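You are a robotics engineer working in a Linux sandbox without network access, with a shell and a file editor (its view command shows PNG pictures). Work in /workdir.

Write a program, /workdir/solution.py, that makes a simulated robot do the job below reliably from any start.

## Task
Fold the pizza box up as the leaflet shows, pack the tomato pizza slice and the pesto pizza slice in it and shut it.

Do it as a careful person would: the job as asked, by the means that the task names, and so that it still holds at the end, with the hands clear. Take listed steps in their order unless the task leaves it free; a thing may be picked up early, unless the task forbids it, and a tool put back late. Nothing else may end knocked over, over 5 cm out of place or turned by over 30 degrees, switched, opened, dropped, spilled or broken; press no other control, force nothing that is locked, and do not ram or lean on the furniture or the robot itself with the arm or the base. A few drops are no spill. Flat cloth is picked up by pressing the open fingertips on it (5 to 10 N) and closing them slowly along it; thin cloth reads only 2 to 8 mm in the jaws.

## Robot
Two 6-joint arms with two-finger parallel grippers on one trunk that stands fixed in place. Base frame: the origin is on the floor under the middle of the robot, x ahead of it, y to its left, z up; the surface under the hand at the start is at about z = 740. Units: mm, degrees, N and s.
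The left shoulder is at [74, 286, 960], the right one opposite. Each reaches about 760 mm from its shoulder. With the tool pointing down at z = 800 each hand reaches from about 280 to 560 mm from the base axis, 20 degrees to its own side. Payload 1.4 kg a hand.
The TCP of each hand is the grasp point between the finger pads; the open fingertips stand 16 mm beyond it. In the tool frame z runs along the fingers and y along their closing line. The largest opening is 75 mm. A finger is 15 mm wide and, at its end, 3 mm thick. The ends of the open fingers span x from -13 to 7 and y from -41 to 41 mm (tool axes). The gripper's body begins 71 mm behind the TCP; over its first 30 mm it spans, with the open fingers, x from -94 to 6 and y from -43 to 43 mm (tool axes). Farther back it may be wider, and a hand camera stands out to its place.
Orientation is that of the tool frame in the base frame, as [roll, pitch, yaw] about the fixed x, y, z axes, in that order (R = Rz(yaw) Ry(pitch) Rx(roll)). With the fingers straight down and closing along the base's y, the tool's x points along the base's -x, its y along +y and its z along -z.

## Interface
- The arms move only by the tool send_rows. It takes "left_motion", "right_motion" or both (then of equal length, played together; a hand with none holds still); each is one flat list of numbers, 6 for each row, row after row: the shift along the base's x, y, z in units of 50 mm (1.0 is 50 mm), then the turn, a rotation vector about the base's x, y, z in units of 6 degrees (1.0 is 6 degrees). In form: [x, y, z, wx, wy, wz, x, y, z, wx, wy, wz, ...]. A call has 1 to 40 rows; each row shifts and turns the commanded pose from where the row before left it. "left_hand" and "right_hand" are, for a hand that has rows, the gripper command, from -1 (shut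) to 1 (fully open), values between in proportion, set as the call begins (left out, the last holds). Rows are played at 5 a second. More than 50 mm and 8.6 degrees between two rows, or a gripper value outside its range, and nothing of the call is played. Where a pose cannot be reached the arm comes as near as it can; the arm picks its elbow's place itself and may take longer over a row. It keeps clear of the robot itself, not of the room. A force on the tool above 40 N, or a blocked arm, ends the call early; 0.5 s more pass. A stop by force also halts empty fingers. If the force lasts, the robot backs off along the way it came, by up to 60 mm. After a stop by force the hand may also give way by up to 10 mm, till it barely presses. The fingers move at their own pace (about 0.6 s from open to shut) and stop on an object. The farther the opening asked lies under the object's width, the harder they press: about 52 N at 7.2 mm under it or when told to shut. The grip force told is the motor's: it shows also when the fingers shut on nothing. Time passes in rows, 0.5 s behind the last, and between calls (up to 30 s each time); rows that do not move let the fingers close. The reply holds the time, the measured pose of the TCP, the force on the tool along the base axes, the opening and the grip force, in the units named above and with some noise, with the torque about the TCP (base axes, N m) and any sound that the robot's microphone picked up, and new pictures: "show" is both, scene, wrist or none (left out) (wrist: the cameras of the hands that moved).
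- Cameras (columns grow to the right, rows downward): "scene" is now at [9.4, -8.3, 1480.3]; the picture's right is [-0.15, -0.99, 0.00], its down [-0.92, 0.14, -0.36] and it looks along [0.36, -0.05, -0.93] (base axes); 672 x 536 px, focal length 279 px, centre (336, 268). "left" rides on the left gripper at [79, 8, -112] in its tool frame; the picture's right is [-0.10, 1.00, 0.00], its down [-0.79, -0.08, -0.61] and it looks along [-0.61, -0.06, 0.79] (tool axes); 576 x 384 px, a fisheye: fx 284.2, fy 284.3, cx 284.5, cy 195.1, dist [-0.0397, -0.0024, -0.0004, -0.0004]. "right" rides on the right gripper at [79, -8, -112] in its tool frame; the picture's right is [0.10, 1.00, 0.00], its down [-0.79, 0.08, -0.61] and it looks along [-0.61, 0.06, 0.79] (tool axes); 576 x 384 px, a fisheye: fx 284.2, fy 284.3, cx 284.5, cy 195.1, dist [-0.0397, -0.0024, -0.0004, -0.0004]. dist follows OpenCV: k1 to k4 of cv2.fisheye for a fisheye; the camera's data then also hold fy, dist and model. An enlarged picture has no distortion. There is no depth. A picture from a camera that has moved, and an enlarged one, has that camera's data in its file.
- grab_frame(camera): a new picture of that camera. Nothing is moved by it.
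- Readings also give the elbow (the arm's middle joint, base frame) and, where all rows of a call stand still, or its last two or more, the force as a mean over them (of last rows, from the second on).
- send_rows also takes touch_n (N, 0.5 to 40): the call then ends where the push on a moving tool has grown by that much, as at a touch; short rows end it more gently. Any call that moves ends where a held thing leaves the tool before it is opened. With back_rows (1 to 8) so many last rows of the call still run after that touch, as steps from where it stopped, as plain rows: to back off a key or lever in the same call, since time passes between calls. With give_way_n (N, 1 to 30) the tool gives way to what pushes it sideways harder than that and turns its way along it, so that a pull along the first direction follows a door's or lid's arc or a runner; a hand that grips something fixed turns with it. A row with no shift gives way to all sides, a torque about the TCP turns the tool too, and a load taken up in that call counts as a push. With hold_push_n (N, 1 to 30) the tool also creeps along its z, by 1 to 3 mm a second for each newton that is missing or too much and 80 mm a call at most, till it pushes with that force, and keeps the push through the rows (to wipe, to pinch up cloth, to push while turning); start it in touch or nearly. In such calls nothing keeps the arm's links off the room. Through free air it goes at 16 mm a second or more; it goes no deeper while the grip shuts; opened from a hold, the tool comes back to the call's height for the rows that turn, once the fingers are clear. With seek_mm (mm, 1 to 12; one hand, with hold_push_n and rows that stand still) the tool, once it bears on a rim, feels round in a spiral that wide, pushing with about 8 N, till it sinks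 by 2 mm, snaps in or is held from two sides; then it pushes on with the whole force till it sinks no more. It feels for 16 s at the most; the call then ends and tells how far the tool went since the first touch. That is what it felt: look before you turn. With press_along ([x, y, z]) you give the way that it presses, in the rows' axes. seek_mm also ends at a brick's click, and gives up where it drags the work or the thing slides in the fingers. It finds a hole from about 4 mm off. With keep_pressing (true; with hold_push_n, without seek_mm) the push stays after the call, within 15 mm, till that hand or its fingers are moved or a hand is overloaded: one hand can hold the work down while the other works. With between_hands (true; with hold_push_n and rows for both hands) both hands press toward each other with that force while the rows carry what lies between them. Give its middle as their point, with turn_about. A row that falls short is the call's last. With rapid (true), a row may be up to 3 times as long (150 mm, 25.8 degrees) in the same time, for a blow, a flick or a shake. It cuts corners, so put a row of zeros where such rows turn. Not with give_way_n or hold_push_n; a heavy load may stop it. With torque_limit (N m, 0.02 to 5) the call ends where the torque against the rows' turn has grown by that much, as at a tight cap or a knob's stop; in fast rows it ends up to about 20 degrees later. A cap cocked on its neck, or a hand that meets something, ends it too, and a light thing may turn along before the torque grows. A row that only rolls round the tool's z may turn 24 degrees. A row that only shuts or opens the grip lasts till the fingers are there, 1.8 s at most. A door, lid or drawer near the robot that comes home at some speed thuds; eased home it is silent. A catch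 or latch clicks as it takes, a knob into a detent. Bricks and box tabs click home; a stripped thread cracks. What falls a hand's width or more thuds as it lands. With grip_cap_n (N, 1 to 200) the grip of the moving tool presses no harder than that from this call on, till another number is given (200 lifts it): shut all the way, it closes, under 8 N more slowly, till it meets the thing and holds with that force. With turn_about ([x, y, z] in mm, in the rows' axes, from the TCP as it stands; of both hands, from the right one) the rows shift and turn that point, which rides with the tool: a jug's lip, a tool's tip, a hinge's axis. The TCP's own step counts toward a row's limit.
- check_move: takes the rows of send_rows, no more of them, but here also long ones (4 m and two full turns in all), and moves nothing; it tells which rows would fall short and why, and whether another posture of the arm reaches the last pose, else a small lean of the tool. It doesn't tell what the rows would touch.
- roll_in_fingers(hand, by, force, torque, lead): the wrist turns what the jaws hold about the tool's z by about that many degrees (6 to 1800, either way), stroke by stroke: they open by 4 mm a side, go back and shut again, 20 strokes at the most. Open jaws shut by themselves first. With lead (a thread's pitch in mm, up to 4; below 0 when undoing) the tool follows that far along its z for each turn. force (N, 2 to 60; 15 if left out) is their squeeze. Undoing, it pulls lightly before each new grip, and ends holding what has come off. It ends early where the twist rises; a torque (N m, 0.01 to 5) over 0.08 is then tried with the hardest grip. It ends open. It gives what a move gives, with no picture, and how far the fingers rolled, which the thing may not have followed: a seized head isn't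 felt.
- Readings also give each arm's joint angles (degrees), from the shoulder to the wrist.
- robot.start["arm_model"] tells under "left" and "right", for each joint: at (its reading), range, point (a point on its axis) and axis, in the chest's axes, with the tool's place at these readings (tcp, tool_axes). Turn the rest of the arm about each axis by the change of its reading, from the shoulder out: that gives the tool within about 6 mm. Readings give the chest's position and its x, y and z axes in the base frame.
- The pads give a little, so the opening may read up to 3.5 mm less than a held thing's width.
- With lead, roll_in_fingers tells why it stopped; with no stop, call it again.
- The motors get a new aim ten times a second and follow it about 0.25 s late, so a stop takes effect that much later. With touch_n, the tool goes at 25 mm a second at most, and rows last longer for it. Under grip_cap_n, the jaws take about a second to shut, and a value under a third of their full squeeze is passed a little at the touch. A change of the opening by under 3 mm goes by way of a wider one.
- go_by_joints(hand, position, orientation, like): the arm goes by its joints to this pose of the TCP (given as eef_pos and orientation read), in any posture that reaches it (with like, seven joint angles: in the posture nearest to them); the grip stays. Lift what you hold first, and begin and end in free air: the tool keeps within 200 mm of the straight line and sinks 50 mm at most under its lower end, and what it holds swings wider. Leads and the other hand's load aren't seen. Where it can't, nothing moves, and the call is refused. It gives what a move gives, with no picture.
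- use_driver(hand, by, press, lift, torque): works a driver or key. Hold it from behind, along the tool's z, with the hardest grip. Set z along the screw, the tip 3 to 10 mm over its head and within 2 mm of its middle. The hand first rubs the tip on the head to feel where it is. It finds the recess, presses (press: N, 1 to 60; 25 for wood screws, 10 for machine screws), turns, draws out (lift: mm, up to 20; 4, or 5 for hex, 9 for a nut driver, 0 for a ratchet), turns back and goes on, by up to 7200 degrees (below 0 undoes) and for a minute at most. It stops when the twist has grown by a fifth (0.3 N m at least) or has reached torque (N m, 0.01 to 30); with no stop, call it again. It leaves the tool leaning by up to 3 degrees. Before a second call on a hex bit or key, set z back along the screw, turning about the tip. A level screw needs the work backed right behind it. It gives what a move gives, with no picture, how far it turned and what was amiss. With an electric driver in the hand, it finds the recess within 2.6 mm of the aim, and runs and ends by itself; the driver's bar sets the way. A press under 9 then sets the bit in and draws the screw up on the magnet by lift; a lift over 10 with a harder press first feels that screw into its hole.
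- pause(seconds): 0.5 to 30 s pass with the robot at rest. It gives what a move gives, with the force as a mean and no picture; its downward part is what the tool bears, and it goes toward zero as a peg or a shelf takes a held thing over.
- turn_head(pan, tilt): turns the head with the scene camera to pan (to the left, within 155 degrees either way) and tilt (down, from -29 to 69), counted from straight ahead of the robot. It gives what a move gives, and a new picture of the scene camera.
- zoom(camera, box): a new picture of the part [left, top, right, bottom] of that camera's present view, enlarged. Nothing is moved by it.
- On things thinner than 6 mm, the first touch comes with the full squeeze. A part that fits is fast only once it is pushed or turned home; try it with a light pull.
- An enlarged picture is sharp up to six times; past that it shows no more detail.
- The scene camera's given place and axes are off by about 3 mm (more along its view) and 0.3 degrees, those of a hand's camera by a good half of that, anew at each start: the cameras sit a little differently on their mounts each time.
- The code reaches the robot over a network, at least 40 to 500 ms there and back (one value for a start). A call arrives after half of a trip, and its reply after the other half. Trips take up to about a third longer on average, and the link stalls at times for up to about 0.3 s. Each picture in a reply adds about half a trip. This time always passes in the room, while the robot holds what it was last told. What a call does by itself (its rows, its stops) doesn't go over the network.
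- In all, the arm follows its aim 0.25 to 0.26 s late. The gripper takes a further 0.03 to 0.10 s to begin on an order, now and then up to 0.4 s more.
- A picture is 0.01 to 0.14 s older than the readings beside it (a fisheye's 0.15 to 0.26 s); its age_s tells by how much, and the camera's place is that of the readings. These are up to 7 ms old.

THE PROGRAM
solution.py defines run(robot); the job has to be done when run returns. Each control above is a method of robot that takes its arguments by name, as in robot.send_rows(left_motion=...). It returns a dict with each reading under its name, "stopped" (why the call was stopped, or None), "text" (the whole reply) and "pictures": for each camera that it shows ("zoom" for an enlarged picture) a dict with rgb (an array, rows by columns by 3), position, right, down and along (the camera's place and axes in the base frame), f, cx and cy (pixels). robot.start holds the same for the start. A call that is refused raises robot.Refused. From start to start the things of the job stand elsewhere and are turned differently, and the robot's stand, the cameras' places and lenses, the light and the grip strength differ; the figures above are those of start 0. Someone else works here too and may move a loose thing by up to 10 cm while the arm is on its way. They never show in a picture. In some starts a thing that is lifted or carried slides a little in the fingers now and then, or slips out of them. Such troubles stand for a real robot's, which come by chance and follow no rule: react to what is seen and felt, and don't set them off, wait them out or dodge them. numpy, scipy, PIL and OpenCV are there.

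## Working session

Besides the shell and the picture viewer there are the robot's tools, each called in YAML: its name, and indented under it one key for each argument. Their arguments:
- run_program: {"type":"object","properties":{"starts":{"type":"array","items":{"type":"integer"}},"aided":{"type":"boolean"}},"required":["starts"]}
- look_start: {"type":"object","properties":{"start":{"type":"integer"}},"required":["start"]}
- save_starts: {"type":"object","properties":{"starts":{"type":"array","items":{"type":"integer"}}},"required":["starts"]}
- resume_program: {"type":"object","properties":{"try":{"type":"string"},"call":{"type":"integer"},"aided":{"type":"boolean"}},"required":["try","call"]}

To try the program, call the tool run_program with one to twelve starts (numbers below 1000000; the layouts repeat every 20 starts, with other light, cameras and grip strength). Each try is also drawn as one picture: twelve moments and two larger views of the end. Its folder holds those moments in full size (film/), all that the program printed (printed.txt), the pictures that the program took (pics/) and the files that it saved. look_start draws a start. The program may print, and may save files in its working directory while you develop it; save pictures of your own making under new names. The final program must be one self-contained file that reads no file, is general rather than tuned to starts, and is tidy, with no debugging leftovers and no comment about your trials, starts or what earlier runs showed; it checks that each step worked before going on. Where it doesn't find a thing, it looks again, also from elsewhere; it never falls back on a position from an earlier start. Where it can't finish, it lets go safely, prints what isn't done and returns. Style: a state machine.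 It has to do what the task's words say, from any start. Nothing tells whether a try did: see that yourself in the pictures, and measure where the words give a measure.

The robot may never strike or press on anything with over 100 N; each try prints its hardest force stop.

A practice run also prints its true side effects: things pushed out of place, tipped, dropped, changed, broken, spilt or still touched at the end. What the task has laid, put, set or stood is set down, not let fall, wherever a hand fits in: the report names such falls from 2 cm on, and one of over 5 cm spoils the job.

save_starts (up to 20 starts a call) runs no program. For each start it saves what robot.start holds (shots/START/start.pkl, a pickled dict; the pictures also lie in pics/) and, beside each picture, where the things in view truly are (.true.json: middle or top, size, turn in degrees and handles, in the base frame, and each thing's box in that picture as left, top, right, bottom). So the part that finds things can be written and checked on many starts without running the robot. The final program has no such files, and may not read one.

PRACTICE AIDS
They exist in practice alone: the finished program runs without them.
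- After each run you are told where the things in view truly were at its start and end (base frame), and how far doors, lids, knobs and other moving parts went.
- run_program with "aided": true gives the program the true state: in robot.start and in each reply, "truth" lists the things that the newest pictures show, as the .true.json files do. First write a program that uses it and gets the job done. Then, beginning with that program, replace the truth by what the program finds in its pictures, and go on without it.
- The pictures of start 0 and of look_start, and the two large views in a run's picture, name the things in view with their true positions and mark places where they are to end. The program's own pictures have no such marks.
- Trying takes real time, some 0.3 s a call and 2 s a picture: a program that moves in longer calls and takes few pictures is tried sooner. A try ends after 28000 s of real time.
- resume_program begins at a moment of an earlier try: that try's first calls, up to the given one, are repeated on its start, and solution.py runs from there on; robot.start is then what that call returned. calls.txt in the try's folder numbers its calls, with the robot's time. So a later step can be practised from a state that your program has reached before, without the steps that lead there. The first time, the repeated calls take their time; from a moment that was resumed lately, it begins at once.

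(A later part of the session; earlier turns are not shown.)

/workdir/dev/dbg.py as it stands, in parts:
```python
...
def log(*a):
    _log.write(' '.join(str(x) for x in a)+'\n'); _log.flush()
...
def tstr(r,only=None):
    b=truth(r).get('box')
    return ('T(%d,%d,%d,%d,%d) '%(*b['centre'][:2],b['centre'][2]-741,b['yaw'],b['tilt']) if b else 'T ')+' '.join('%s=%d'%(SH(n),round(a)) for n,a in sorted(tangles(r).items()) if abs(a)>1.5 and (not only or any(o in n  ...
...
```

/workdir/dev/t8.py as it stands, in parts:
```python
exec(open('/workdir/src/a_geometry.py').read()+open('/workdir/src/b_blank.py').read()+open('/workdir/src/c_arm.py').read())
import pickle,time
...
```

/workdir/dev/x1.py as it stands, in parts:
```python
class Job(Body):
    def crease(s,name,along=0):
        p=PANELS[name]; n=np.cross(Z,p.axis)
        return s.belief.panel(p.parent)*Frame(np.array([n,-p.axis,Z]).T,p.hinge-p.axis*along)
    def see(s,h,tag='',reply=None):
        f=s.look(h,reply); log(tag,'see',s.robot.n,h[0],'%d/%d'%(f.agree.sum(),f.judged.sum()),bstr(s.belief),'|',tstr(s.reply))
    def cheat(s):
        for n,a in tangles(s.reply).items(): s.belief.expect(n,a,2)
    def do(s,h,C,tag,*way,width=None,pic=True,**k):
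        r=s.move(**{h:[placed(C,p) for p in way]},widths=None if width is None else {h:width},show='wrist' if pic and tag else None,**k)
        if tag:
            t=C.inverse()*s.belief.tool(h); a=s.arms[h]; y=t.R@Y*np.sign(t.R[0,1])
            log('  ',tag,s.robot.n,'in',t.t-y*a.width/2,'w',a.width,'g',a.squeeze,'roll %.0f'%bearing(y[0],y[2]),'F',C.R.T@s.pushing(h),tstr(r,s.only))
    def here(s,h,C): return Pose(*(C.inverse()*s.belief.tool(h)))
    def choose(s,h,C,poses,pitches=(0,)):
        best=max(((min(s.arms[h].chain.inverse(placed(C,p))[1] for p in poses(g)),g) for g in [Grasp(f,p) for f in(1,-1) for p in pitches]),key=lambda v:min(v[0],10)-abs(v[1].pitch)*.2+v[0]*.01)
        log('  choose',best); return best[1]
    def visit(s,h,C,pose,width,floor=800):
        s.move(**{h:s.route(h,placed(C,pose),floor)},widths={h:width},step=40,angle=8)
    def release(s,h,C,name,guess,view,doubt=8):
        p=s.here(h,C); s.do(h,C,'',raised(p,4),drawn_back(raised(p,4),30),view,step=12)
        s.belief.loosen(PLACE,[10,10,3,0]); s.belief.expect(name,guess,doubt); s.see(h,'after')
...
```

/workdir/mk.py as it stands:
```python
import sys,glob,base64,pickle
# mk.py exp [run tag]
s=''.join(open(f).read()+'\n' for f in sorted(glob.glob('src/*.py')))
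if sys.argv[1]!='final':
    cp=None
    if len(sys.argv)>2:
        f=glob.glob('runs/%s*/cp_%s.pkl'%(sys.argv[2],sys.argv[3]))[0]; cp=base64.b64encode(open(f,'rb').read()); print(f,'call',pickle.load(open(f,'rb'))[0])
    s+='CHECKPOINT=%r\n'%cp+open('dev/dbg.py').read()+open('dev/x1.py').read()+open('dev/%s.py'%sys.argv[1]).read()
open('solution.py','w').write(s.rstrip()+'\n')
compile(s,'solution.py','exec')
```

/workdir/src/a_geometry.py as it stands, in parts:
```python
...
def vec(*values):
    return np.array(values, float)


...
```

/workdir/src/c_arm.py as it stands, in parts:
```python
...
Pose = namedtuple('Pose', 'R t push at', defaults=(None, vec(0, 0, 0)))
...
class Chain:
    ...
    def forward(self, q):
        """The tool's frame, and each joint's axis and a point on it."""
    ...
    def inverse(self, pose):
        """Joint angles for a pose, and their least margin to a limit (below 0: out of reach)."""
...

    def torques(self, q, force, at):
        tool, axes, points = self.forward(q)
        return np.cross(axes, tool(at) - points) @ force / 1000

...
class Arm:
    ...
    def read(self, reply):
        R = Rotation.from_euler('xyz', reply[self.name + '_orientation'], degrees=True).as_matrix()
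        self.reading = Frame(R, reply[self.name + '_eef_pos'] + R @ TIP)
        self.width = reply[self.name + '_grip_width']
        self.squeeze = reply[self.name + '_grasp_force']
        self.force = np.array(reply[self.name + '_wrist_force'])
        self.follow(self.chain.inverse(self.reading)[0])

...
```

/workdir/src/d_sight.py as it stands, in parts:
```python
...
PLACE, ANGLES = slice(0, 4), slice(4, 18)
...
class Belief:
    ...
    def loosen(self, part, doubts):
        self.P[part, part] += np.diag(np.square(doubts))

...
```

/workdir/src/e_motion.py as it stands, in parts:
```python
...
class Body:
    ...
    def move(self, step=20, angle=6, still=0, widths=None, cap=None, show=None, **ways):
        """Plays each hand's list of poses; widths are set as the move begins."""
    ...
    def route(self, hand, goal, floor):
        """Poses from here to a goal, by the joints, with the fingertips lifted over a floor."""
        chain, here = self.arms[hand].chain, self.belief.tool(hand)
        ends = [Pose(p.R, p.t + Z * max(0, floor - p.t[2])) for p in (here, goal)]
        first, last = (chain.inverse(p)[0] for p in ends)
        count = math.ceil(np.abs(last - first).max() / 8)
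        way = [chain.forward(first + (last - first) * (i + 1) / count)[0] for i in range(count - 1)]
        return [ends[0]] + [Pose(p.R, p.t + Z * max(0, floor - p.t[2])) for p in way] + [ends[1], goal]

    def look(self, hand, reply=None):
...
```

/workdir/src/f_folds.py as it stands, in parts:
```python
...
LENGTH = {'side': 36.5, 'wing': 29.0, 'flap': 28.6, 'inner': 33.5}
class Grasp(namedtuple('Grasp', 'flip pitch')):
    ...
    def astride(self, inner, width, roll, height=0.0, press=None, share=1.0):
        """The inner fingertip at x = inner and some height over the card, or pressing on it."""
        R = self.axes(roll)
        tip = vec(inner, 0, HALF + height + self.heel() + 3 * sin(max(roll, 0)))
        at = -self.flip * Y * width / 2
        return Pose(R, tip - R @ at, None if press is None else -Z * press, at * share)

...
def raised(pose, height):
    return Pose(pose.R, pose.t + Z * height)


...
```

resume_program:
  try: "033_start6"
  call: 139
  aided: true

```text
start 6: the program ran to its end; ended at 539 s after 0 calls; force stops 0; side effects: none; picture: runs/035_start6/film.png
truly, at the start (base frame, mm): pizza box middle [356.0, 120.0, 741.0], turned 1.0 degrees; tomato pizza slice middle [458.0, -245.0, 763.0], turned -113.0 degrees; pizza box inside top [356.0, 122.0, 743.0], turned 1.0 degrees; pesto pizza slice middle [547.0, -290.0, 763.0], turned -120.0 degrees; pizza box lid flap middle [352.0, 421.0, 741.0], turned to 0.0 degrees (shut 90.0, open 0.0); pizza box lid middle [353.0, 326.0, 741.0], turned to 0.0 degrees (shut 90.0, open 0.0); pizza box right lid wing middle [444.0, 330.0, 741.0], turned to 0.0 degrees (shut 90.0, open 0.0); pizza box left lid wing middle [262.0, 327.0, 741.0], turned to 0.0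 degrees (shut 90.0, open 0.0); slim beaker middle [400.0, -790.0, 796.0], turned -90.0 degrees; pizza box back wall middle [354.0, 226.0, 741.0], turned to -0.0 degrees (shut 90.0, open 0.0); pizza box right back ear middle [454.0, 226.0, 741.0], turned to 0.0 degrees (shut 90.0, open 0.0); beaker ring middle [256.0, -839.0, 748.0], turned -82.0 degrees; pizza box left back ear middle [255.0, 223.0, 741.0], turned to 0.0 degrees (shut 90.0, open 0.0); spacer tube middle [430.0, -900.0, 790.0], turned -90.0 degrees; leaflet middle [656.0, 231.0, 873.0], turned -80.0 degrees; serving board middle [502.0, -267.0, 746.0], turned -116.0 degrees
truly, at the end (base frame, mm): pizza box middle [373.0, 103.0, 742.0], turned -5.0 degrees; tomato pizza slice middle [458.0, -245.0, 763.0], turned -113.0 degrees; pizza box inside top [373.0, 104.0, 743.0], turned -5.0 degrees; pesto pizza slice middle [547.0, -290.0, 763.0], turned -120.0 degrees; pizza box right front ear middle [431.0, 8.0, 766.0], turned to 75.7 degrees (shut 90.0, open 0.0); pizza box front wall middle [364.0, -2.0, 742.0], turned to 1.1 degrees (shut 90.0, open 0.0); pizza box wall top middle [362.0, -24.0, 742.0], turned to -0.0 degrees (shut 90.0, open 0.0); pizza box inner wall middle [360.0, -45.0, 743.0], turned to -0.0 degrees (shut 90.0, open 0.0); pizza box right side middle [460.0, 95.0, 759.0], turned to 72.9 degrees (shut 90.0, open 0.0); pizza box left front ear middle [299.0, 21.0, 766.0], turned to 79.0 degrees (shut 90.0, open 0.0); pizza box left side middle [286.0, 110.0, 759.0], turned to 70.9 degrees (shut 90.0, open 0.0); pizza box right back ear middle [448.0, 183.0, 765.0], turned to 79.3 degrees (shut 90.0, open 0.0); pizza box back wall middle [383.0, 207.0, 742.0], turned to -0.2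 degrees (shut 90.0, open 0.0); pizza box left back ear middle [314.0, 195.0, 766.0], turned to 79.3 degrees (shut 90.0, open 0.0); pizza box left lid wing middle [301.0, 318.0, 742.0], turned to 0.2 degrees (shut 90.0, open 0.0); pizza box lid flap middle [400.0, 402.0, 742.0], turned to 0.0 degrees (shut 90.0, open 0.0)
truly, parts that move: pizza box lid flap turns from 90 (shut) to 0 (open) degrees: 0 at the start, 0 to 0 on the way, 0 at the end; pizza box lid turns from 90 (shut) to 0 (open) degrees: 0 at the start, 0 to 0 on the way, 0 at the end; pizza box right lid wing turns from 90 (shut) to 0 (open) degrees: 0 at the start, 0 to 0 on the way, 0 at the end; pizza box left lid wing turns from 90 (shut) to 0 (open) degrees: 0 at the start, 0 to 0.2 on the way, 0.2 at the end; pizza box back wall turns from 90 (shut) to 0 (open) degrees: -0 at the start, -0.2 to -0 on the way, -0.2 at the end; pizza box right back ear turns from 90 (shut) to 0 (open) degrees: 0 at the start, 0 to 79.3 on the way, 79.3 at the end; pizza box left back ear turns from 90 (shut) to 0 (open) degrees: 0 at the start, 0 to 79.3 on the way, 79.3 at the end; pizza box right front ear turns from 90 (shut) to 0 (open) degrees: 75.7 at the start, 75.7 to 75.7 on the way, 75.7 at the end
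```

```bash
cd /workdir; ./L
```

```text
TROUBLE a pose of the right hand is out of reach 139
== checkpoint fail call 139
```

```bash
cd /workdir; python3 - <<'E'
s=open('src/c_arm.py').read()
s=s.replace('''    def torques(self''','''    def nearest(self, pose):
        """A pose at the same place, turned as little as the joints' limits demand."""
        for _ in range(8):
            q, margin = self.inverse(pose)
            if margin > 2:
                break
            pose = Pose(self.forward(np.clip(q, self.limits[:, 0] + 5, self.limits[:, 1] - 5))[0].R, pose.t)
        return pose

    def torques(self''')
open('src/c_arm.py','w').write(s)
s=open('src/e_motion.py').read()
s=s.replace("""        ends = [Pose(p.R, p.t + Z * max(0, floor - p.t[2])) for p in (here, goal)]
""","""
        def lifted(pose):
            return chain.nearest(Pose(pose.R, pose.t + Z * max(0, floor - pose.t[2])))

        ends = [lifted(here), lifted(goal)]
""")
s=s.replace("[Pose(p.R, p.t + Z * max(0, floor - p.t[2])) for p in way]","[lifted(pose) for pose in way]")
open('src/e_motion.py','w').write(s)
E
python3 mk.py y1 033 ears
```

```text
runs/033_start6/cp_ears.pkl call 139
```

resume_program:
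  try: "033_start6"
  call: 139
  aided: true

```text
start 6: the program ran to its end; ended at 608 s after 40 calls; force stops 0; side effects: pizza is still touched; picture: runs/036_start6/film.png
truly, at the start (base frame, mm): pizza box middle [356.0, 120.0, 741.0], turned 1.0 degrees; tomato pizza slice middle [458.0, -245.0, 763.0], turned -113.0 degrees; pizza box inside top [356.0, 122.0, 743.0], turned 1.0 degrees; pesto pizza slice middle [547.0, -290.0, 763.0], turned -120.0 degrees; pizza box lid flap middle [352.0, 421.0, 741.0], turned to 0.0 degrees (shut 90.0, open 0.0); pizza box lid middle [353.0, 326.0, 741.0], turned to 0.0 degrees (shut 90.0, open 0.0); pizza box right lid wing middle [444.0, 330.0, 741.0], turned to 0.0 degrees (shut 90.0, open 0.0); pizza box left lid wing middle [262.0, 327.0, 741.0], turned to 0.0 degrees (shut 90.0, open 0.0); slim beaker middle [400.0, -790.0, 796.0], turned -90.0 degrees; pizza box back wall middle [354.0, 226.0, 741.0], turned to -0.0 degrees (shut 90.0, open 0.0); pizza box right back ear middle [454.0, 226.0, 741.0], turned to 0.0 degrees (shut 90.0, open 0.0); beaker ring middle [256.0, -839.0, 748.0], turned -82.0 degrees; pizza box left back ear middle [255.0, 223.0, 741.0], turned to 0.0 degrees (shut 90.0, open 0.0); spacer tube middle [430.0, -900.0, 790.0], turned -90.0 degrees; leaflet middle [656.0, 231.0, 873.0], turned -80.0 degrees; serving board middle [502.0, -267.0, 746.0], turned -116.0 degrees
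truly, at the end (base frame, mm): pizza box middle [374.0, 104.0, 741.0], turned -5.0 degrees; tomato pizza slice middle [458.0, -245.0, 763.0], turned -113.0 degrees; pizza box inside top [374.0, 106.0, 743.0], turned -5.0 degrees; pesto pizza slice middle [547.0, -290.0, 763.0], turned -120.0 degrees; pizza box front wall middle [364.0, -1.0, 741.0], turned to -0.0 degrees (shut 90.0, open 0.0); pizza box right front ear middle [431.0, 9.0, 765.0], turned to 73.0 degrees (shut 90.0, open 0.0); pizza box left front ear middle [300.0, 23.0, 766.0], turned to 78.9 degrees (shut 90.0, open 0.0); pizza box wall top middle [362.0, -23.0, 742.0], turned to 0.4 degrees (shut 90.0, open 0.0); pizza box left side middle [286.0, 112.0, 759.0], turned to 70.9 degrees (shut 90.0, open 0.0); pizza box back wall middle [383.0, 209.0, 741.0], turned to 0.1 degrees (shut 90.0, open 0.0); pizza box left back ear middle [314.0, 197.0, 766.0], turned to 79.2 degrees (shut 90.0, open 0.0); pizza box right side middle [460.0, 96.0, 759.0], turned to 72.8 degrees (shut 90.0, open 0.0); pizza box right back ear middle [448.0, 185.0, 765.0], turned to 79.2 degrees (shut 90.0, open 0.0); pizza box inner wall middle [360.0, -44.0, 742.0], turned to -0.2 degrees (shut 90.0, open 0.0); pizza box lid middle [392.0, 308.0, 742.0], turned to -0.1 degrees (shut 90.0, open 0.0); pizza box left lid wing middle [302.0, 319.0, 742.0], turned to 0.2 degrees (shut 90.0, open 0.0)
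truly, parts that move: pizza box lid flap turns from 90 (shut) to 0 (open) degrees: 0 at the start, 0 to 0 on the way, 0 at the end; pizza box lid turns from 90 (shut) to 0 (open) degrees: 0 at the start, -0.1 to 0.2 on the way, -0.1 at the end; pizza box right lid wing turns from 90 (shut) to 0 (open) degrees: 0 at the start, 0 to 0.1 on the way, 0.1 at the end; pizza box left lid wing turns from 90 (shut) to 0 (open) degrees: 0 at the start, 0 to 0.2 on the way, 0.2 at the end; pizza box back wall turns from 90 (shut) to 0 (open) degrees: -0 at the start, -0.3 to 0.1 on the way, 0.1 at the end; pizza box right back ear turns from 90 (shut) to 0 (open) degrees: 0 at the start, 0 to 79.3 on the way, 79.2 at the end; pizza box left back ear turns from 90 (shut) to 0 (open) degrees: 0 at the start, 0 to 79.3 on the way, 79.2 at the end; pizza box right front ear turns from 90 (shut) to 0 (open) degrees: 75.7 at the start, 73 to 75.7 on the way, 73 at the end
```

```bash
cd /workdir; ./L
```

```text
  choose (19.547191605190445, Grasp(flip=-1, pitch=0))
 see 142 l 173/186 B(371,102,-4.1) be+=79 be-=79 fe+=77 fe-=79 side+=74 side-=73 | T(373,103,1,-5,0) be+=79 be-=79 fe+=76 fe-=79 side+=73 side-=71
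 see 144 l 116/119 B(371,101,-3.7) be+=78 be-=79 fe+=78 fe-=79 side+=74 side-=72 | T(373,103,1,-5,0) be+=79 be-=79 fe+=76 fe-=79 side+=73 side-=71
   shut 147 in [-31.4  -1.9  -2.3] w 65.8 g 4.9 roll -3 F [  1.3  -0.2 -11. ] T(373,102,1,-5,0) 
   roll 149 in [-27.4  -2.   -2.1] w 56.1 g 0.0 roll 14 F [  1.7  -0.1 -16.3] T(373,103,1,-5,0) 
after see 152 l 125/130 B(372,103,-4.7) be+=78 be-=79 fe+=78 fe-=79 inner=5 side+=74 side-=73 | T(373,104,1,-5,0) be+=79 be-=79 fe+=76 fe-=79 side+=73 side-=71
 see 154 l 98/113 B(371,103,-4.5) be+=78 be-=79 fe+=78 fe-=79 inner=4 side+=74 side-=73 | T(373,104,1,-5,0) be+=79 be-=79 fe+=76 fe-=79 side+=73 side-=71
   shut 157 in [-2.3 -3.3 -2.4] w 39.7 g 14.9 roll -2 F [  1.   -0.2 -14.6] T(373,104,1,-5,0) 
   roll 158 in [-0.4 -3.2 -0.4] w 28.2 g 0.1 roll 30 F [  0.2  -0.1 -10.9] T(373,104,1,-5,0) 
after see 161 l 138/146 B(373,104,-4.5) be+=78 be-=79 fe+=78 fe-=79 inner=15 side+=73 side-=73 | T(374,104,1,-5,0) be+=79 be-=79 fe+=73 fe-=79 side+=73 side-=71
== checkpoint stroked call 161
  choose (14.578767753608474, Grasp(flip=-1, pitch=0))
  choose (np.float64(46.840207351451056), Grasp(flip=-1, pitch=0))
 see 163 l 169/194 B(374,103,-4.8) be+=79 be-=78 fe+=74 fe-=80 side+=74 side-=73 | T(374,104,1,-5,0) be+=79 be-=79 fe+=73 fe-=79 side+=73 side-=71
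   hold 165 in [-4.1 -4.1 -2.9] w 0.0 g 42.1 roll 19 F [ -0.9   0.  -16.9] T(374,104,0,-5,0) be+=79 be-=79 fe+=73 fe-=79 side+=73 side-=71
 see 167 r 183/201 B(372,101,-5.3) be+=79 be-=78 fe+=74 fe-=79 side+=73 side-=72 | T(374,104,0,-5,0) be+=79 be-=79 fe+=73 fe-=79 side+=73 side-=71
   under 168 in [76.8 -1.2 -0.3] w 0.0 g 42.5 roll -35 F [-3.1  0.1 -3.4] T(374,104,0,-5,0) be+=79 be-=79 fe+=73 fe-=79 side+=73 side-=71
   plough [70.  1.] 169 in [76.5 -1.4 -0.2] w 0.0 g 42.4 roll -35 F [-5.2  0.1 -5.2] T(374,104,0,-5,0) be+=79 be-=79 fe+=73 fe-=79 side+=73 side-=71
   plough [66. 14.] 170 in [72.3 -5.2 -0.4] w 0.0 g 42.1 roll -33 F [-4.4 -0.3 -1.6] T(374,104,0,-5,0) be+=79 be-=79 fe+=73 fe-=79 side+=73 side-=71
   plough [58. 30.] 171 in [50.   1.8 29.9] w 0.0 g 42.4 roll -37 F [-0.  -0.1  0.4] T(374,104,0,-5,0) be+=79 be-=79 fe+=73 fe-=79 side+=73 side-=71
   plough [44. 44.] 172 in [46.1 -0.3 40.9] w 0.0 g 42.4 roll -36 F [ 0.6 -0.3  0.2] T(374,104,0,-5,0) be+=79 be-=79 fe+=73 fe-=79 side+=73 side-=71
   plough [28. 54.] 173 in [33.2 -2.1 49.8] w 0.0 g 42.3 roll -35 F [0.6 0.  0.7] T(374,104,0,-5,0) be+=79 be-=79 fe+=73 fe-=79 side+=73 side-=71
   plough [12. 59.] 174 in [15.5  1.3 60.7] w 0.0 g 43.2 roll -35 F [-0.4 -0.1 -0.6] T(374,104,0,-5,0) be+=79 be-=79 fe+=73 fe-=79 side+=73 side-=71
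   plough [-3. 60.] 175 in [-0.5  0.7 60.4] w 0.0 g 42.4 roll -35 F [-0.5 -0.  -0.9] T(374,104,0,-5,0) be+=79 be-=79 fe+=73 fe-=79 side+=73 side-=71
   plough [-14.  57.] 176 in [-11.7   1.3  56.8] w 0.0 g 41.5 roll -30 F [ 0.  -0.2 -0.5] T(374,104,0,-5,0) be+=79 be-=79 fe+=73 fe-=79 side+=73 side-=71
   plough [-22.  51.] 177 in [-18.8   0.8  50.9] w 0.0 g 42.3 roll -20 F [ 0.4 -0.1  0. ] T(374,104,0,-5,0) be+=79 be-=79 fe+=73 fe-=79 side+=73 side-=71
   plough [-27.  45.] 178 in [-22.5   1.8  45.7] w 0.0 g 42.4 roll -10 F [ 0.5 -0.1 -0.3] T(374,104,0,-5,0) be+=79 be-=79 fe+=73 fe-=79 side+=73 side-=71
   plough [-28.  40.] 179 in [-22.    1.4  41. ] w 0.0 g 41.8 roll 0 F [ 0.1 -0.  -0.4] T(374,104,0,-5,0) be+=79 be-=79 fe+=73 fe-=79 side+=73 side-=71
== checkpoint over call 179
```

```bash
cd /workdir; cat > dev/y2.py <<'E'
def lift(s,h,name,P=5,S=10,N=22,roll=20,along=0):
    s.only=[name] if name!='inner' else ['inner','top']; L=LENGTH[name.strip('+-')]; C=s.crease(name,along); d=70-L; log('---',name,P,S,N,roll)
    g=s.choose(h,C,lambda g:[g.astride(-d,75,-3,55),g.astride(-d,75,roll)],(0,-10,10))
    def at(w,r,n,share,p): return g.astride(-d,w,r,0,n,share)._replace(push=vec(-p,0,-n))
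    s.visit(h,C,g.astride(-d,75,-3,55),75,790); s.see(h); C=s.crease(name,along)
    s.do(h,C,'',g.astride(-d,75,-3,8)); s.see(h); C=s.crease(name,along)
    s.do(h,C,'',g.astride(-d,75,-3,-2)); s.do(h,C,'',at(75,-3,14,.6,0))
    s.do(h,C,'shut',at(70,-3,16,.7,P*.6),width=50,cap=6,still=3)
    w=s.arms[h].width; s.do(h,C,'press',at(w,-2,N,1,P),pic=False)
    s.do(h,C,'roll',at(w-1,roll/2,N,1.2,P),width=w-16,cap=S,angle=3)
    s.do(h,C,'roll',at(w-5,roll,N,1.2,P),angle=3,still=5)
    s.do(h,C,'',at(75,roll,6,1,0),width=75,still=1)
    s.release(h,C,name,12,g.astride(-20,75,0,45),20)
def main(j):
    for name in ['side+','side-','inner','wing+','wing-','flap']:
        try: lift(j,'left',name)
        except Trouble as e:
            log('TROUBLE',e)
            if 'reach' not in str(e): break
E
python3 mk.py y2
```

```text
(no output)
```

run_program:
  starts: [6]
  aided: true

```text
start 6: the program ran to its end; ended at 100 s after 58 calls; force stops 1, the hardest at 40 N; side effects: none; picture: runs/037_start6/film.png
truly, at the start (base frame, mm): pizza box middle [356.0, 120.0, 741.0], turned 1.0 degrees; tomato pizza slice middle [458.0, -245.0, 763.0], turned -113.0 degrees; pizza box inside top [356.0, 122.0, 743.0], turned 1.0 degrees; pesto pizza slice middle [547.0, -290.0, 763.0], turned -120.0 degrees; pizza box lid flap middle [352.0, 421.0, 741.0], turned to 0.0 degrees (shut 90.0, open 0.0); pizza box lid middle [353.0, 326.0, 741.0], turned to 0.0 degrees (shut 90.0, open 0.0); pizza box right lid wing middle [444.0, 330.0, 741.0], turned to 0.0 degrees (shut 90.0, open 0.0); pizza box left lid wing middle [262.0, 327.0, 741.0], turned to 0.0 degrees (shut 90.0, open 0.0); slim beaker middle [400.0, -790.0, 796.0], turned -90.0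 degrees; pizza box back wall middle [354.0, 226.0, 741.0], turned to -0.0 degrees (shut 90.0, open 0.0); pizza box right back ear middle [454.0, 226.0, 741.0], turned to 0.0 degrees (shut 90.0, open 0.0); beaker ring middle [256.0, -839.0, 748.0], turned -82.0 degrees; pizza box left back ear middle [255.0, 223.0, 741.0], turned to 0.0 degrees (shut 90.0, open 0.0); spacer tube middle [430.0, -900.0, 790.0], turned -90.0 degrees; leaflet middle [656.0, 231.0, 873.0], turned -80.0 degrees; serving board middle [502.0, -267.0, 746.0], turned -116.0 degrees
truly, at the end (base frame, mm): pizza box middle [350.0, 123.0, 742.0], turned 1.0 degrees; tomato pizza slice middle [458.0, -245.0, 763.0], turned -113.0 degrees; pizza box inside top [350.0, 125.0, 743.0], turned 1.0 degrees; pesto pizza slice middle [547.0, -290.0, 763.0], turned -120.0 degrees; pizza box left lid wing middle [256.0, 329.0, 742.0], turned to 0.1 degrees (shut 90.0, open 0.0); pizza box lid middle [347.0, 328.0, 741.0], turned to 0.0 degrees (shut 90.0, open 0.0); pizza box left back ear middle [249.0, 226.0, 743.0], turned to 0.4 degrees (shut 90.0, open 0.0); pizza box lid flap middle [345.0, 424.0, 742.0], turned to 0.2 degrees (shut 90.0, open 0.0); pizza box back wall middle [348.0, 228.0, 742.0], turned to -0.0 degrees (shut 90.0, open 0.0); pizza box right lid wing middle [438.0, 332.0, 742.0], turned to 0.5 degrees (shut 90.0, open 0.0); pizza box right back ear middle [448.0, 229.0, 743.0], turned to 0.2 degrees (shut 90.0, open 0.0); pizza box left side middle [250.0, 121.0, 743.0], turned to 3.6 degrees (shut 90.0, open 0.0); pizza box right side middle [450.0, 125.0, 743.0], turned to 3.3 degrees (shut 90.0, open 0.0); slim beaker middle [400.0, -790.0, 796.0], turned -90.0 degrees; pizza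 box left front ear middle [252.0, 16.0, 743.0], turned to 0.1 degrees (shut 90.0, open 0.0); pizza box front wall middle [352.0, 18.0, 742.0], turned to 0.0 degrees (shut 90.0, open 0.0)
truly, parts that move: pizza box lid flap turns from 90 (shut) to 0 (open) degrees: 0 at the start, 0 to 0.2 on the way, 0.2 at the end; pizza box lid turns from 90 (shut) to 0 (open) degrees: 0 at the start, -0.1 to 0.1 on the way, 0 at the end; pizza box right lid wing turns from 90 (shut) to 0 (open) degrees: 0 at the start, 0 to 3.3 on the way, 0.5 at the end; pizza box left lid wing turns from 90 (shut) to 0 (open) degrees: 0 at the start, 0 to 0.1 on the way, 0.1 at the end; pizza box back wall turns from 90 (shut) to 0 (open) degrees: -0 at the start, -0.3 to 0.1 on the way, -0 at the end; pizza box right back ear turns from 90 (shut) to 0 (open) degrees: 0 at the start, 0 to 0.2 on the way, 0.2 at the end; pizza box left back ear turns from 90 (shut) to 0 (open) degrees: 0 at the start, 0 to 0.4 on the way, 0.4 at the end; pizza box right side turns from 90 (shut) to 0 (open) degrees: 0 at the start, 0 to 3.3 on the way, 3.3 at the end
```

```bash
cd /workdir; ./L
```

```text
  NOTE 1 taken
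--- side+ 5 10 22 20
  choose (28.496578358171114, Grasp(flip=1, pitch=0))
 see 3 l 152/169 B(357,120,0.8)  | T(356,120,0,1,0) 
 see 5 l 102/125 B(357,120,0.9)  | T(356,120,0,1,0) 
   shut 8 in [-30.   -0.6  -2.4] w 64.2 g 5.5 roll -3 F [ -1.6   0.2 -15.2] T(357,120,0,1,0) 
   press 9 in [-35.2  -2.   -3.6] w 64.1 g 5.4 roll -2 F [ -2.4   0.1 -19.4] T(357,120,0,1,0) side+=2
   roll 10 in [-33.8   1.4  -2.6] w 50.3 g 0.0 roll 8 F [ -2.2   0.4 -18.7] T(358,120,0,1,0) side+=3
   roll 11 in [-35.1   1.8  -2.8] w 46.7 g 0.0 roll 18 F [ -3.2   0.3 -17.4] T(358,120,0,1,0) side+=3
after see 14 l 145/157 B(354,116,0.9) side+=2 | T(354,119,0,1,0) side+=3
--- side- 5 10 22 20
  choose (np.float64(37.36745990493057), Grasp(flip=-1, pitch=0))
 see 16 l 138/162 B(351,116,1.7) side+=3 | T(354,119,0,1,0) side+=3
 see 18 l 105/126 B(351,116,1.7) side+=3 | T(354,119,0,1,0) side+=3
   shut 21 in [-23.6  -0.3  -0. ] w 65.6 g 15.2 roll -1 F [ -1.9  -0.1 -16.1] T(352,119,0,1,0) 
   press 22 in [-23.7  -1.5  -0.1] w 64.3 g 5.9 roll -1 F [ -2.2  -0.2 -22.1] T(352,119,0,1,0) side-=2
   roll 23 in [-23.2  -1.8  -1.2] w 50.1 g 0.0 roll 10 F [ -1.5   0.6 -18.3] T(351,119,0,1,0) side-=4
   roll 24 in [-25.3  -1.5  -0.7] w 48.9 g 0.1 roll 19 F [ -2.7   0.7 -17.1] T(352,119,0,1,0) side-=4
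after see 27 l 141/155 B(350,119,1.2) side+=2 side-=3 | T(352,119,0,1,0) side+=3 side-=4
--- inner 5 10 22 20
  choose (22.747830812043215, Grasp(flip=-1, pitch=0))
 see 29 l 157/175 B(349,119,-0.6) side+=2 side-=2 | T(352,119,0,1,0) side+=3 side-=4
 see 31 l 111/125 B(349,120,-0.7) side+=2 side-=2 | T(352,119,0,1,0) side+=3 side-=4
   shut 34 in [-34.2  -2.4  -3.2] w 65.2 g 8.2 roll -3 F [ -1.8   0.1 -13.7] T(352,118,1,1,0) 
   press 35 in [-37.3  -1.5  -4.5] w 62.4 g 6.7 roll -3 F [ -2.2   0.1 -19.1] T(352,119,1,1,0) 
   roll 36 in [-34.6  -3.8  -3.2] w 61.0 g 10.3 roll 9 F [ -2.8   0.2 -16.9] T(352,119,1,1,0) inner=10 top=11
   roll 37 in [-38.9  -6.8  -5.1] w 58.6 g 9.5 roll 19 F [ -4.4   0.5 -15.4] T(352,119,1,1,0) inner=14 top=23
after see 40 l 145/151 B(352,124,-0.7) inner=6 side+=2 side-=2 | T(353,122,1,1,0) side+=3 side-=4 top=6
--- wing+ 5 10 22 20
  choose (np.float64(38.32547018948827), Grasp(flip=-1, pitch=0))
 see 42 l 122/124 B(354,120,0.4) inner=7 side+=2 | T(353,122,1,1,0) side+=3 side-=4
 see 44 l 123/125 B(352,121,0.6) inner=7 side+=2 | T(353,122,1,1,0) side+=3 side-=4
   shut 47 in [-37.7   2.6  -2.2] w 64.2 g 8.2 roll -3 F [ -1.7  -0.3 -15.7] T(353,123,1,1,0) 
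   press 48 in [-42.1   2.   -3.2] w 64.1 g 8.0 roll -2 F [ -2.7  -0.2 -20.2] T(353,123,1,1,0) wing+=3
   roll 49 in [-41.6   0.   -2.2] w 47.2 g 0.0 roll 8 F [ -2.4  -0.4 -19. ] T(354,123,1,1,0) 
   roll 50 in [-43.   -0.   -2.3] w 46.9 g 0.0 roll 18 F [ -3.7  -0.1 -17.3] T(354,123,1,1,0) 
after see 53 l 121/122 B(348,120,0.6) inner=7 side+=2 | T(350,123,1,1,0) side+=3 side-=4
--- wing- 5 10 22 20
  choose (np.float64(29.922851241755183), Grasp(flip=1, pitch=0))
 see 55 l 131/134 B(348,120,0.9) inner=7 side+=2 | T(350,123,1,1,0) side+=3 side-=4
 see 57 l 116/123 B(348,120,0.9) inner=8 side+=2 | T(350,123,1,1,0) side+=3 side-=4
  NOTE 58 stopped in row 1 (left hand): the force on the tool passed its limit at 40 N (the readings are from after the stop); the commanded pose is now the measured one
TROUBLE the arm stopped: stopped in row 1 (left hand): the force on the tool passed its limit at 40 N (the readings are from after the stop); the commanded pose is now the measured one
```

View /workdir/runs/037_start6/film.png

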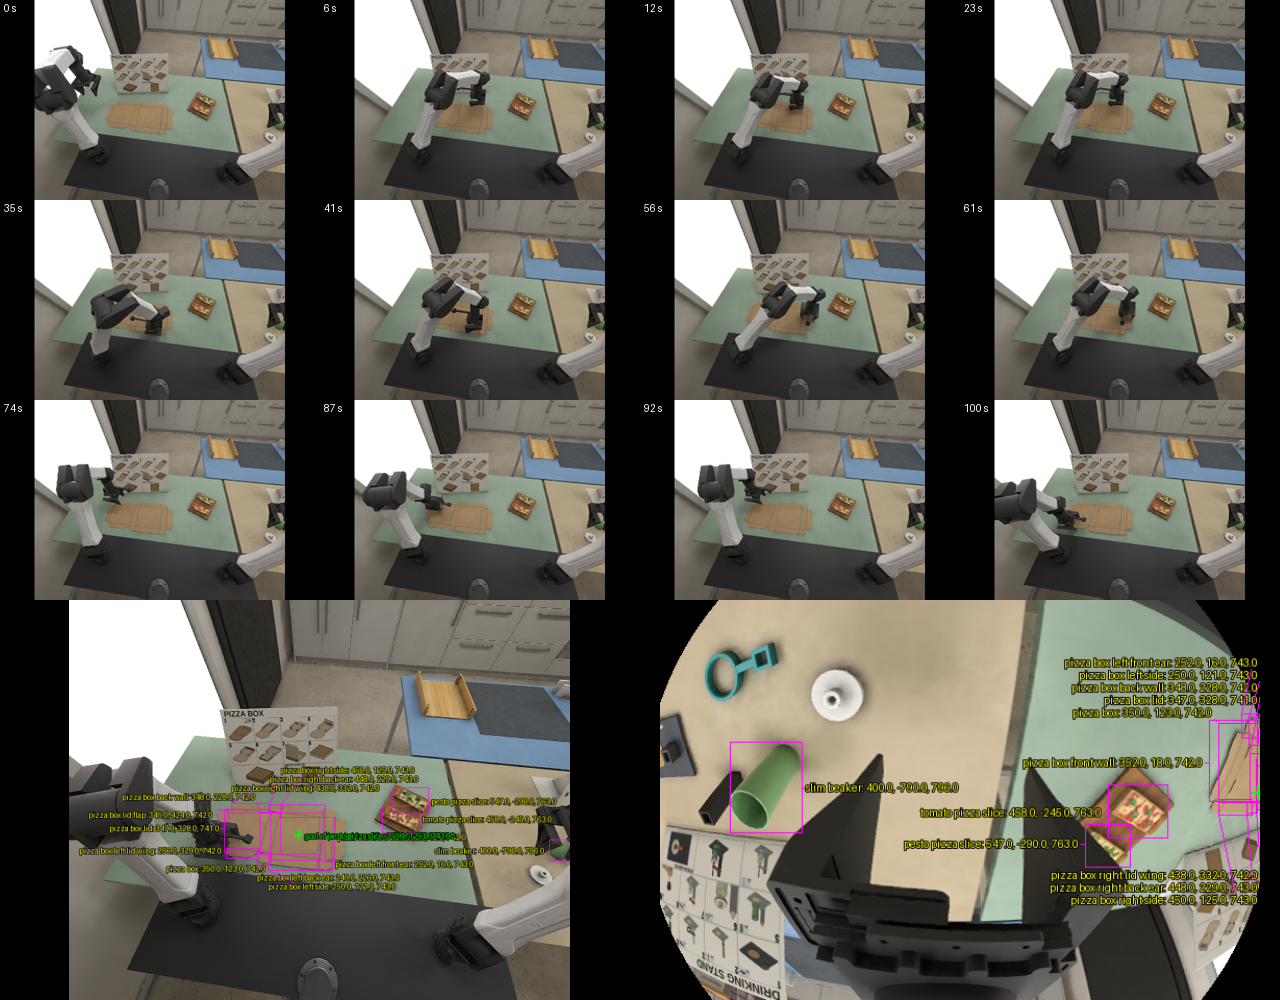

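```bash
cd /workdir; tail -4 runs/037_start6/calls.txt | cut -c1-900; ls runs/037_start6/pics | tail -30
```

```text
55 95.8 s send_rows
56 97.3 s send_rows
57 98.3 s send_rows
58 99.6 s send_rows
034_left.json
034_left.png
037_left.json
037_left.png
039_left.json
039_left.png
043_left.json
043_left.png
045_left.json
045_left.png
047_left.json
047_left.png
051_left.json
051_left.png
054_left.json
054_left.png
056_left.json
056_left.png
060_left.json
060_left.png
062_left.json
062_left.png
063_left.json
063_left.png
067_left.json
067_left.png
070_left.json
070_left.png
073_left.json
073_left.png
```

```bash
cd /workdir; cat > solution.py <<'E'
def run(robot):
    f=open('log.txt','w')
    def show(r): f.write('%s %s %s %s %s\n'%(r['left_eef_pos'],r['left_wrist_force'],r['left_moment'],r['left_joint angles'],r['stopped'] if 'stopped' in r else '')); f.flush()
    show(robot.start)
    for i in range(6):
        show(robot.send_rows(left_motion=[0,0,-.05,0,0,0]))
E
```

```text
(no output)
```

resume_program:
  try: "037_start6"
  call: 57

```text
start 6: the program ran to its end; ended at 104 s after 6 calls; force stops 0; side effects: none; picture: runs/038_start6/film.png
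truly, at the start (base frame, mm): pizza box middle [356.0, 120.0, 741.0], turned 1.0 degrees; tomato pizza slice middle [458.0, -245.0, 763.0], turned -113.0 degrees; pizza box inside top [356.0, 122.0, 743.0], turned 1.0 degrees; pesto pizza slice middle [547.0, -290.0, 763.0], turned -120.0 degrees; pizza box lid flap middle [352.0, 421.0, 741.0], turned to 0.0 degrees (shut 90.0, open 0.0); pizza box lid middle [353.0, 326.0, 741.0], turned to 0.0 degrees (shut 90.0, open 0.0); pizza box right lid wing middle [444.0, 330.0, 741.0], turned to 0.0 degrees (shut 90.0, open 0.0); pizza box left lid wing middle [262.0, 327.0, 741.0], turned to 0.0 degrees (shut 90.0, open 0.0); slim beaker middle [400.0, -790.0, 796.0], turned -90.0 degrees; pizza box back wall middle [354.0, 226.0, 741.0], turned to -0.0 degrees (shut 90.0, open 0.0); pizza box right back ear middle [454.0, 226.0, 741.0], turned to 0.0 degrees (shut 90.0, open 0.0); beaker ring middle [256.0, -839.0, 748.0], turned -82.0 degrees; pizza box left back ear middle [255.0, 223.0, 741.0], turned to 0.0 degrees (shut 90.0, open 0.0); spacer tube middle [430.0, -900.0, 790.0], turned -90.0 degrees; leaflet middle [656.0, 231.0, 873.0], turned -80.0 degrees; serving board middle [502.0, -267.0, 746.0], turned -116.0 degrees
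truly, at the end (base frame, mm): pizza box middle [350.0, 123.0, 742.0], turned 1.0 degrees; tomato pizza slice middle [458.0, -245.0, 763.0], turned -113.0 degrees; pizza box inside top [350.0, 125.0, 743.0], turned 1.0 degrees; pesto pizza slice middle [547.0, -290.0, 763.0], turned -120.0 degrees; pizza box left lid wing middle [256.0, 329.0, 742.0], turned to 0.1 degrees (shut 90.0, open 0.0); pizza box lid middle [347.0, 328.0, 741.0], turned to 0.0 degrees (shut 90.0, open 0.0); pizza box left back ear middle [249.0, 226.0, 743.0], turned to 0.4 degrees (shut 90.0, open 0.0); pizza box lid flap middle [345.0, 424.0, 742.0], turned to 0.2 degrees (shut 90.0, open 0.0); pizza box back wall middle [348.0, 228.0, 742.0], turned to -0.0 degrees (shut 90.0, open 0.0); pizza box right lid wing middle [438.0, 332.0, 742.0], turned to 0.5 degrees (shut 90.0, open 0.0); pizza box right back ear middle [448.0, 229.0, 743.0], turned to 0.2 degrees (shut 90.0, open 0.0); pizza box left side middle [250.0, 121.0, 743.0], turned to 3.6 degrees (shut 90.0, open 0.0); pizza box right side middle [450.0, 125.0, 743.0], turned to 3.3 degrees (shut 90.0, open 0.0); slim beaker middle [400.0, -790.0, 796.0], turned -90.0 degrees; pizza box left front ear middle [252.0, 16.0, 743.0], turned to 0.1 degrees (shut 90.0, open 0.0); pizza box front wall middle [352.0, 18.0, 742.0], turned to 0.0 degrees (shut 90.0, open 0.0)
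truly, parts that move: pizza box lid flap turns from 90 (shut) to 0 (open) degrees: 0 at the start, 0 to 0.2 on the way, 0.2 at the end; pizza box lid turns from 90 (shut) to 0 (open) degrees: 0 at the start, -0.1 to 0.1 on the way, 0 at the end; pizza box right lid wing turns from 90 (shut) to 0 (open) degrees: 0 at the start, 0 to 3.3 on the way, 0.5 at the end; pizza box left lid wing turns from 90 (shut) to 0 (open) degrees: 0 at the start, 0 to 0.1 on the way, 0.1 at the end; pizza box back wall turns from 90 (shut) to 0 (open) degrees: -0 at the start, -0.3 to 0.1 on the way, -0 at the end; pizza box right back ear turns from 90 (shut) to 0 (open) degrees: 0 at the start, 0 to 0.2 on the way, 0.2 at the end; pizza box left back ear turns from 90 (shut) to 0 (open) degrees: 0 at the start, 0 to 0.4 on the way, 0.4 at the end; pizza box right side turns from 90 (shut) to 0 (open) degrees: 0 at the start, 0 to 3.3 on the way, 3.3 at the end
```

```bash
cd /workdir; ./L
```

```text
[264.7, 327.3, 763.1] [-0.2, -0.4, 1.4] [-0.01, -0.01, 0.01] [-21.1, 13.1, 0.0, 149.3, 16.0, 87.4, 67.9] None
[264.6, 327.1, 760.5] [0.9, 1.3, 0.0] [-0.05, 0.01, -0.06] [-20.9, 13.8, 0.0, 149.3, 15.5, 87.5, 68.0] None
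[265.7, 326.8, 758.6] [0.1, 0.1, -0.1] [0.04, -0.02, -0.03] [-20.9, 14.4, 0.0, 149.4, 14.7, 87.5, 68.0] None
[265.9, 327.4, 757.6] [-0.1, -0.2, 4.3] [0.06, 0.08, -0.04] [-21.0, 14.6, 0.0, 149.4, 14.4, 87.5, 68.0] None
[265.9, 327.4, 757.4] [-0.4, 1.7, 8.4] [0.09, 0.34, 0.01] [-21.0, 14.7, 0.0, 149.4, 14.3, 87.5, 68.0] None
[266.0, 327.1, 757.3] [-1.4, 1.2, 12.4] [0.14, 0.52, -0.06] [-20.9, 14.7, 0.0, 149.4, 14.3, 87.5, 68.0] None
[266.0, 327.3, 757.2] [-1.4, 0.9, 19.1] [0.17, 0.73, -0.08] [-21.0, 14.9, 0.0, 149.2, 14.4, 87.4, 68.0] None
```

```bash
cd /workdir; cat > dev/y2.py <<'E'
def lift(s,h,name,P=5,S=18,N=22,roll=14,rate=6,close=14,along=0,rep=0):
    s.only=[name] if name!='inner' else ['inner','top']; L=LENGTH[name.strip('+-')]; C=s.crease(name,along); d=70-L; log('---',name,'P',P,'S',S,'roll',roll,'rate',rate)
    if not rep:
        g=s.g=s.choose(h,C,lambda g:[g.astride(-d,75,-3,55),g.astride(-d,75,roll)],(0,-10,10))
        s.visit(h,C,g.astride(-d,75,-3,55),75,790); s.look(h); C=s.crease(name,along)
    g=s.g
    def at(w,r,n,share,p): return g.astride(-d,w,r,0,n,share)._replace(push=vec(-p,0,-n))
    s.do(h,C,'',g.astride(-d,75,-3,8)); s.look(h); C=s.crease(name,along)
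    s.do(h,C,'',g.astride(-d,75,-3,-1),step=3); s.do(h,C,'',at(75,-3,14,.6,0))
    s.do(h,C,'shut',at(70,-3,16,.7,P*.6),width=50,cap=6,still=3,pic=False)
    w=s.arms[h].width; s.do(h,C,'',at(w,-2,N,1,P),pic=False)
    s.do(h,C,'roll',at(w-3,roll,N,1.2,P),width=w-close,cap=S,angle=rate)
    s.do(h,C,'',at(75,roll,6,1,0),width=75,still=1)
    p=s.here(h,C); s.do(h,C,'',raised(p,4),raised(p,12),g.astride(-d,75,-3,25),step=12); s.belief.loosen(PLACE,[5,5,2,0]); r=s.move(show='wrist',**{h:[]}); s.cheat(); s.look(h,r); log('   REST',tstr(r,s.only))
def main(j):
    x=j.belief.x[0]; V=dict(P=0) if abs(x-356)<9 else dict(P=5) if abs(x-392)<4 else dict(P=5,roll=20,rate=8.5,close=20) if abs(x-384)<4 else dict(P=5,S=40,roll=20,rate=8.5,close=30)
    for name in ['side+','side-','inner','wing+','wing-','flap']:
        try: lift(j,'left',name,**V); lift(j,'left',name,P=5,roll=25,close=22,rep=1)
        except Trouble as e:
            log('TROUBLE',e)
            if 'reach' not in str(e): break
E
python3 mk.py y2; cat > L <<'E'
for d in $(ls -d runs/*|tail -${1:-1}); do echo "=== $d"; cat $d/log.txt; done
E
```

```text
(no output)
```

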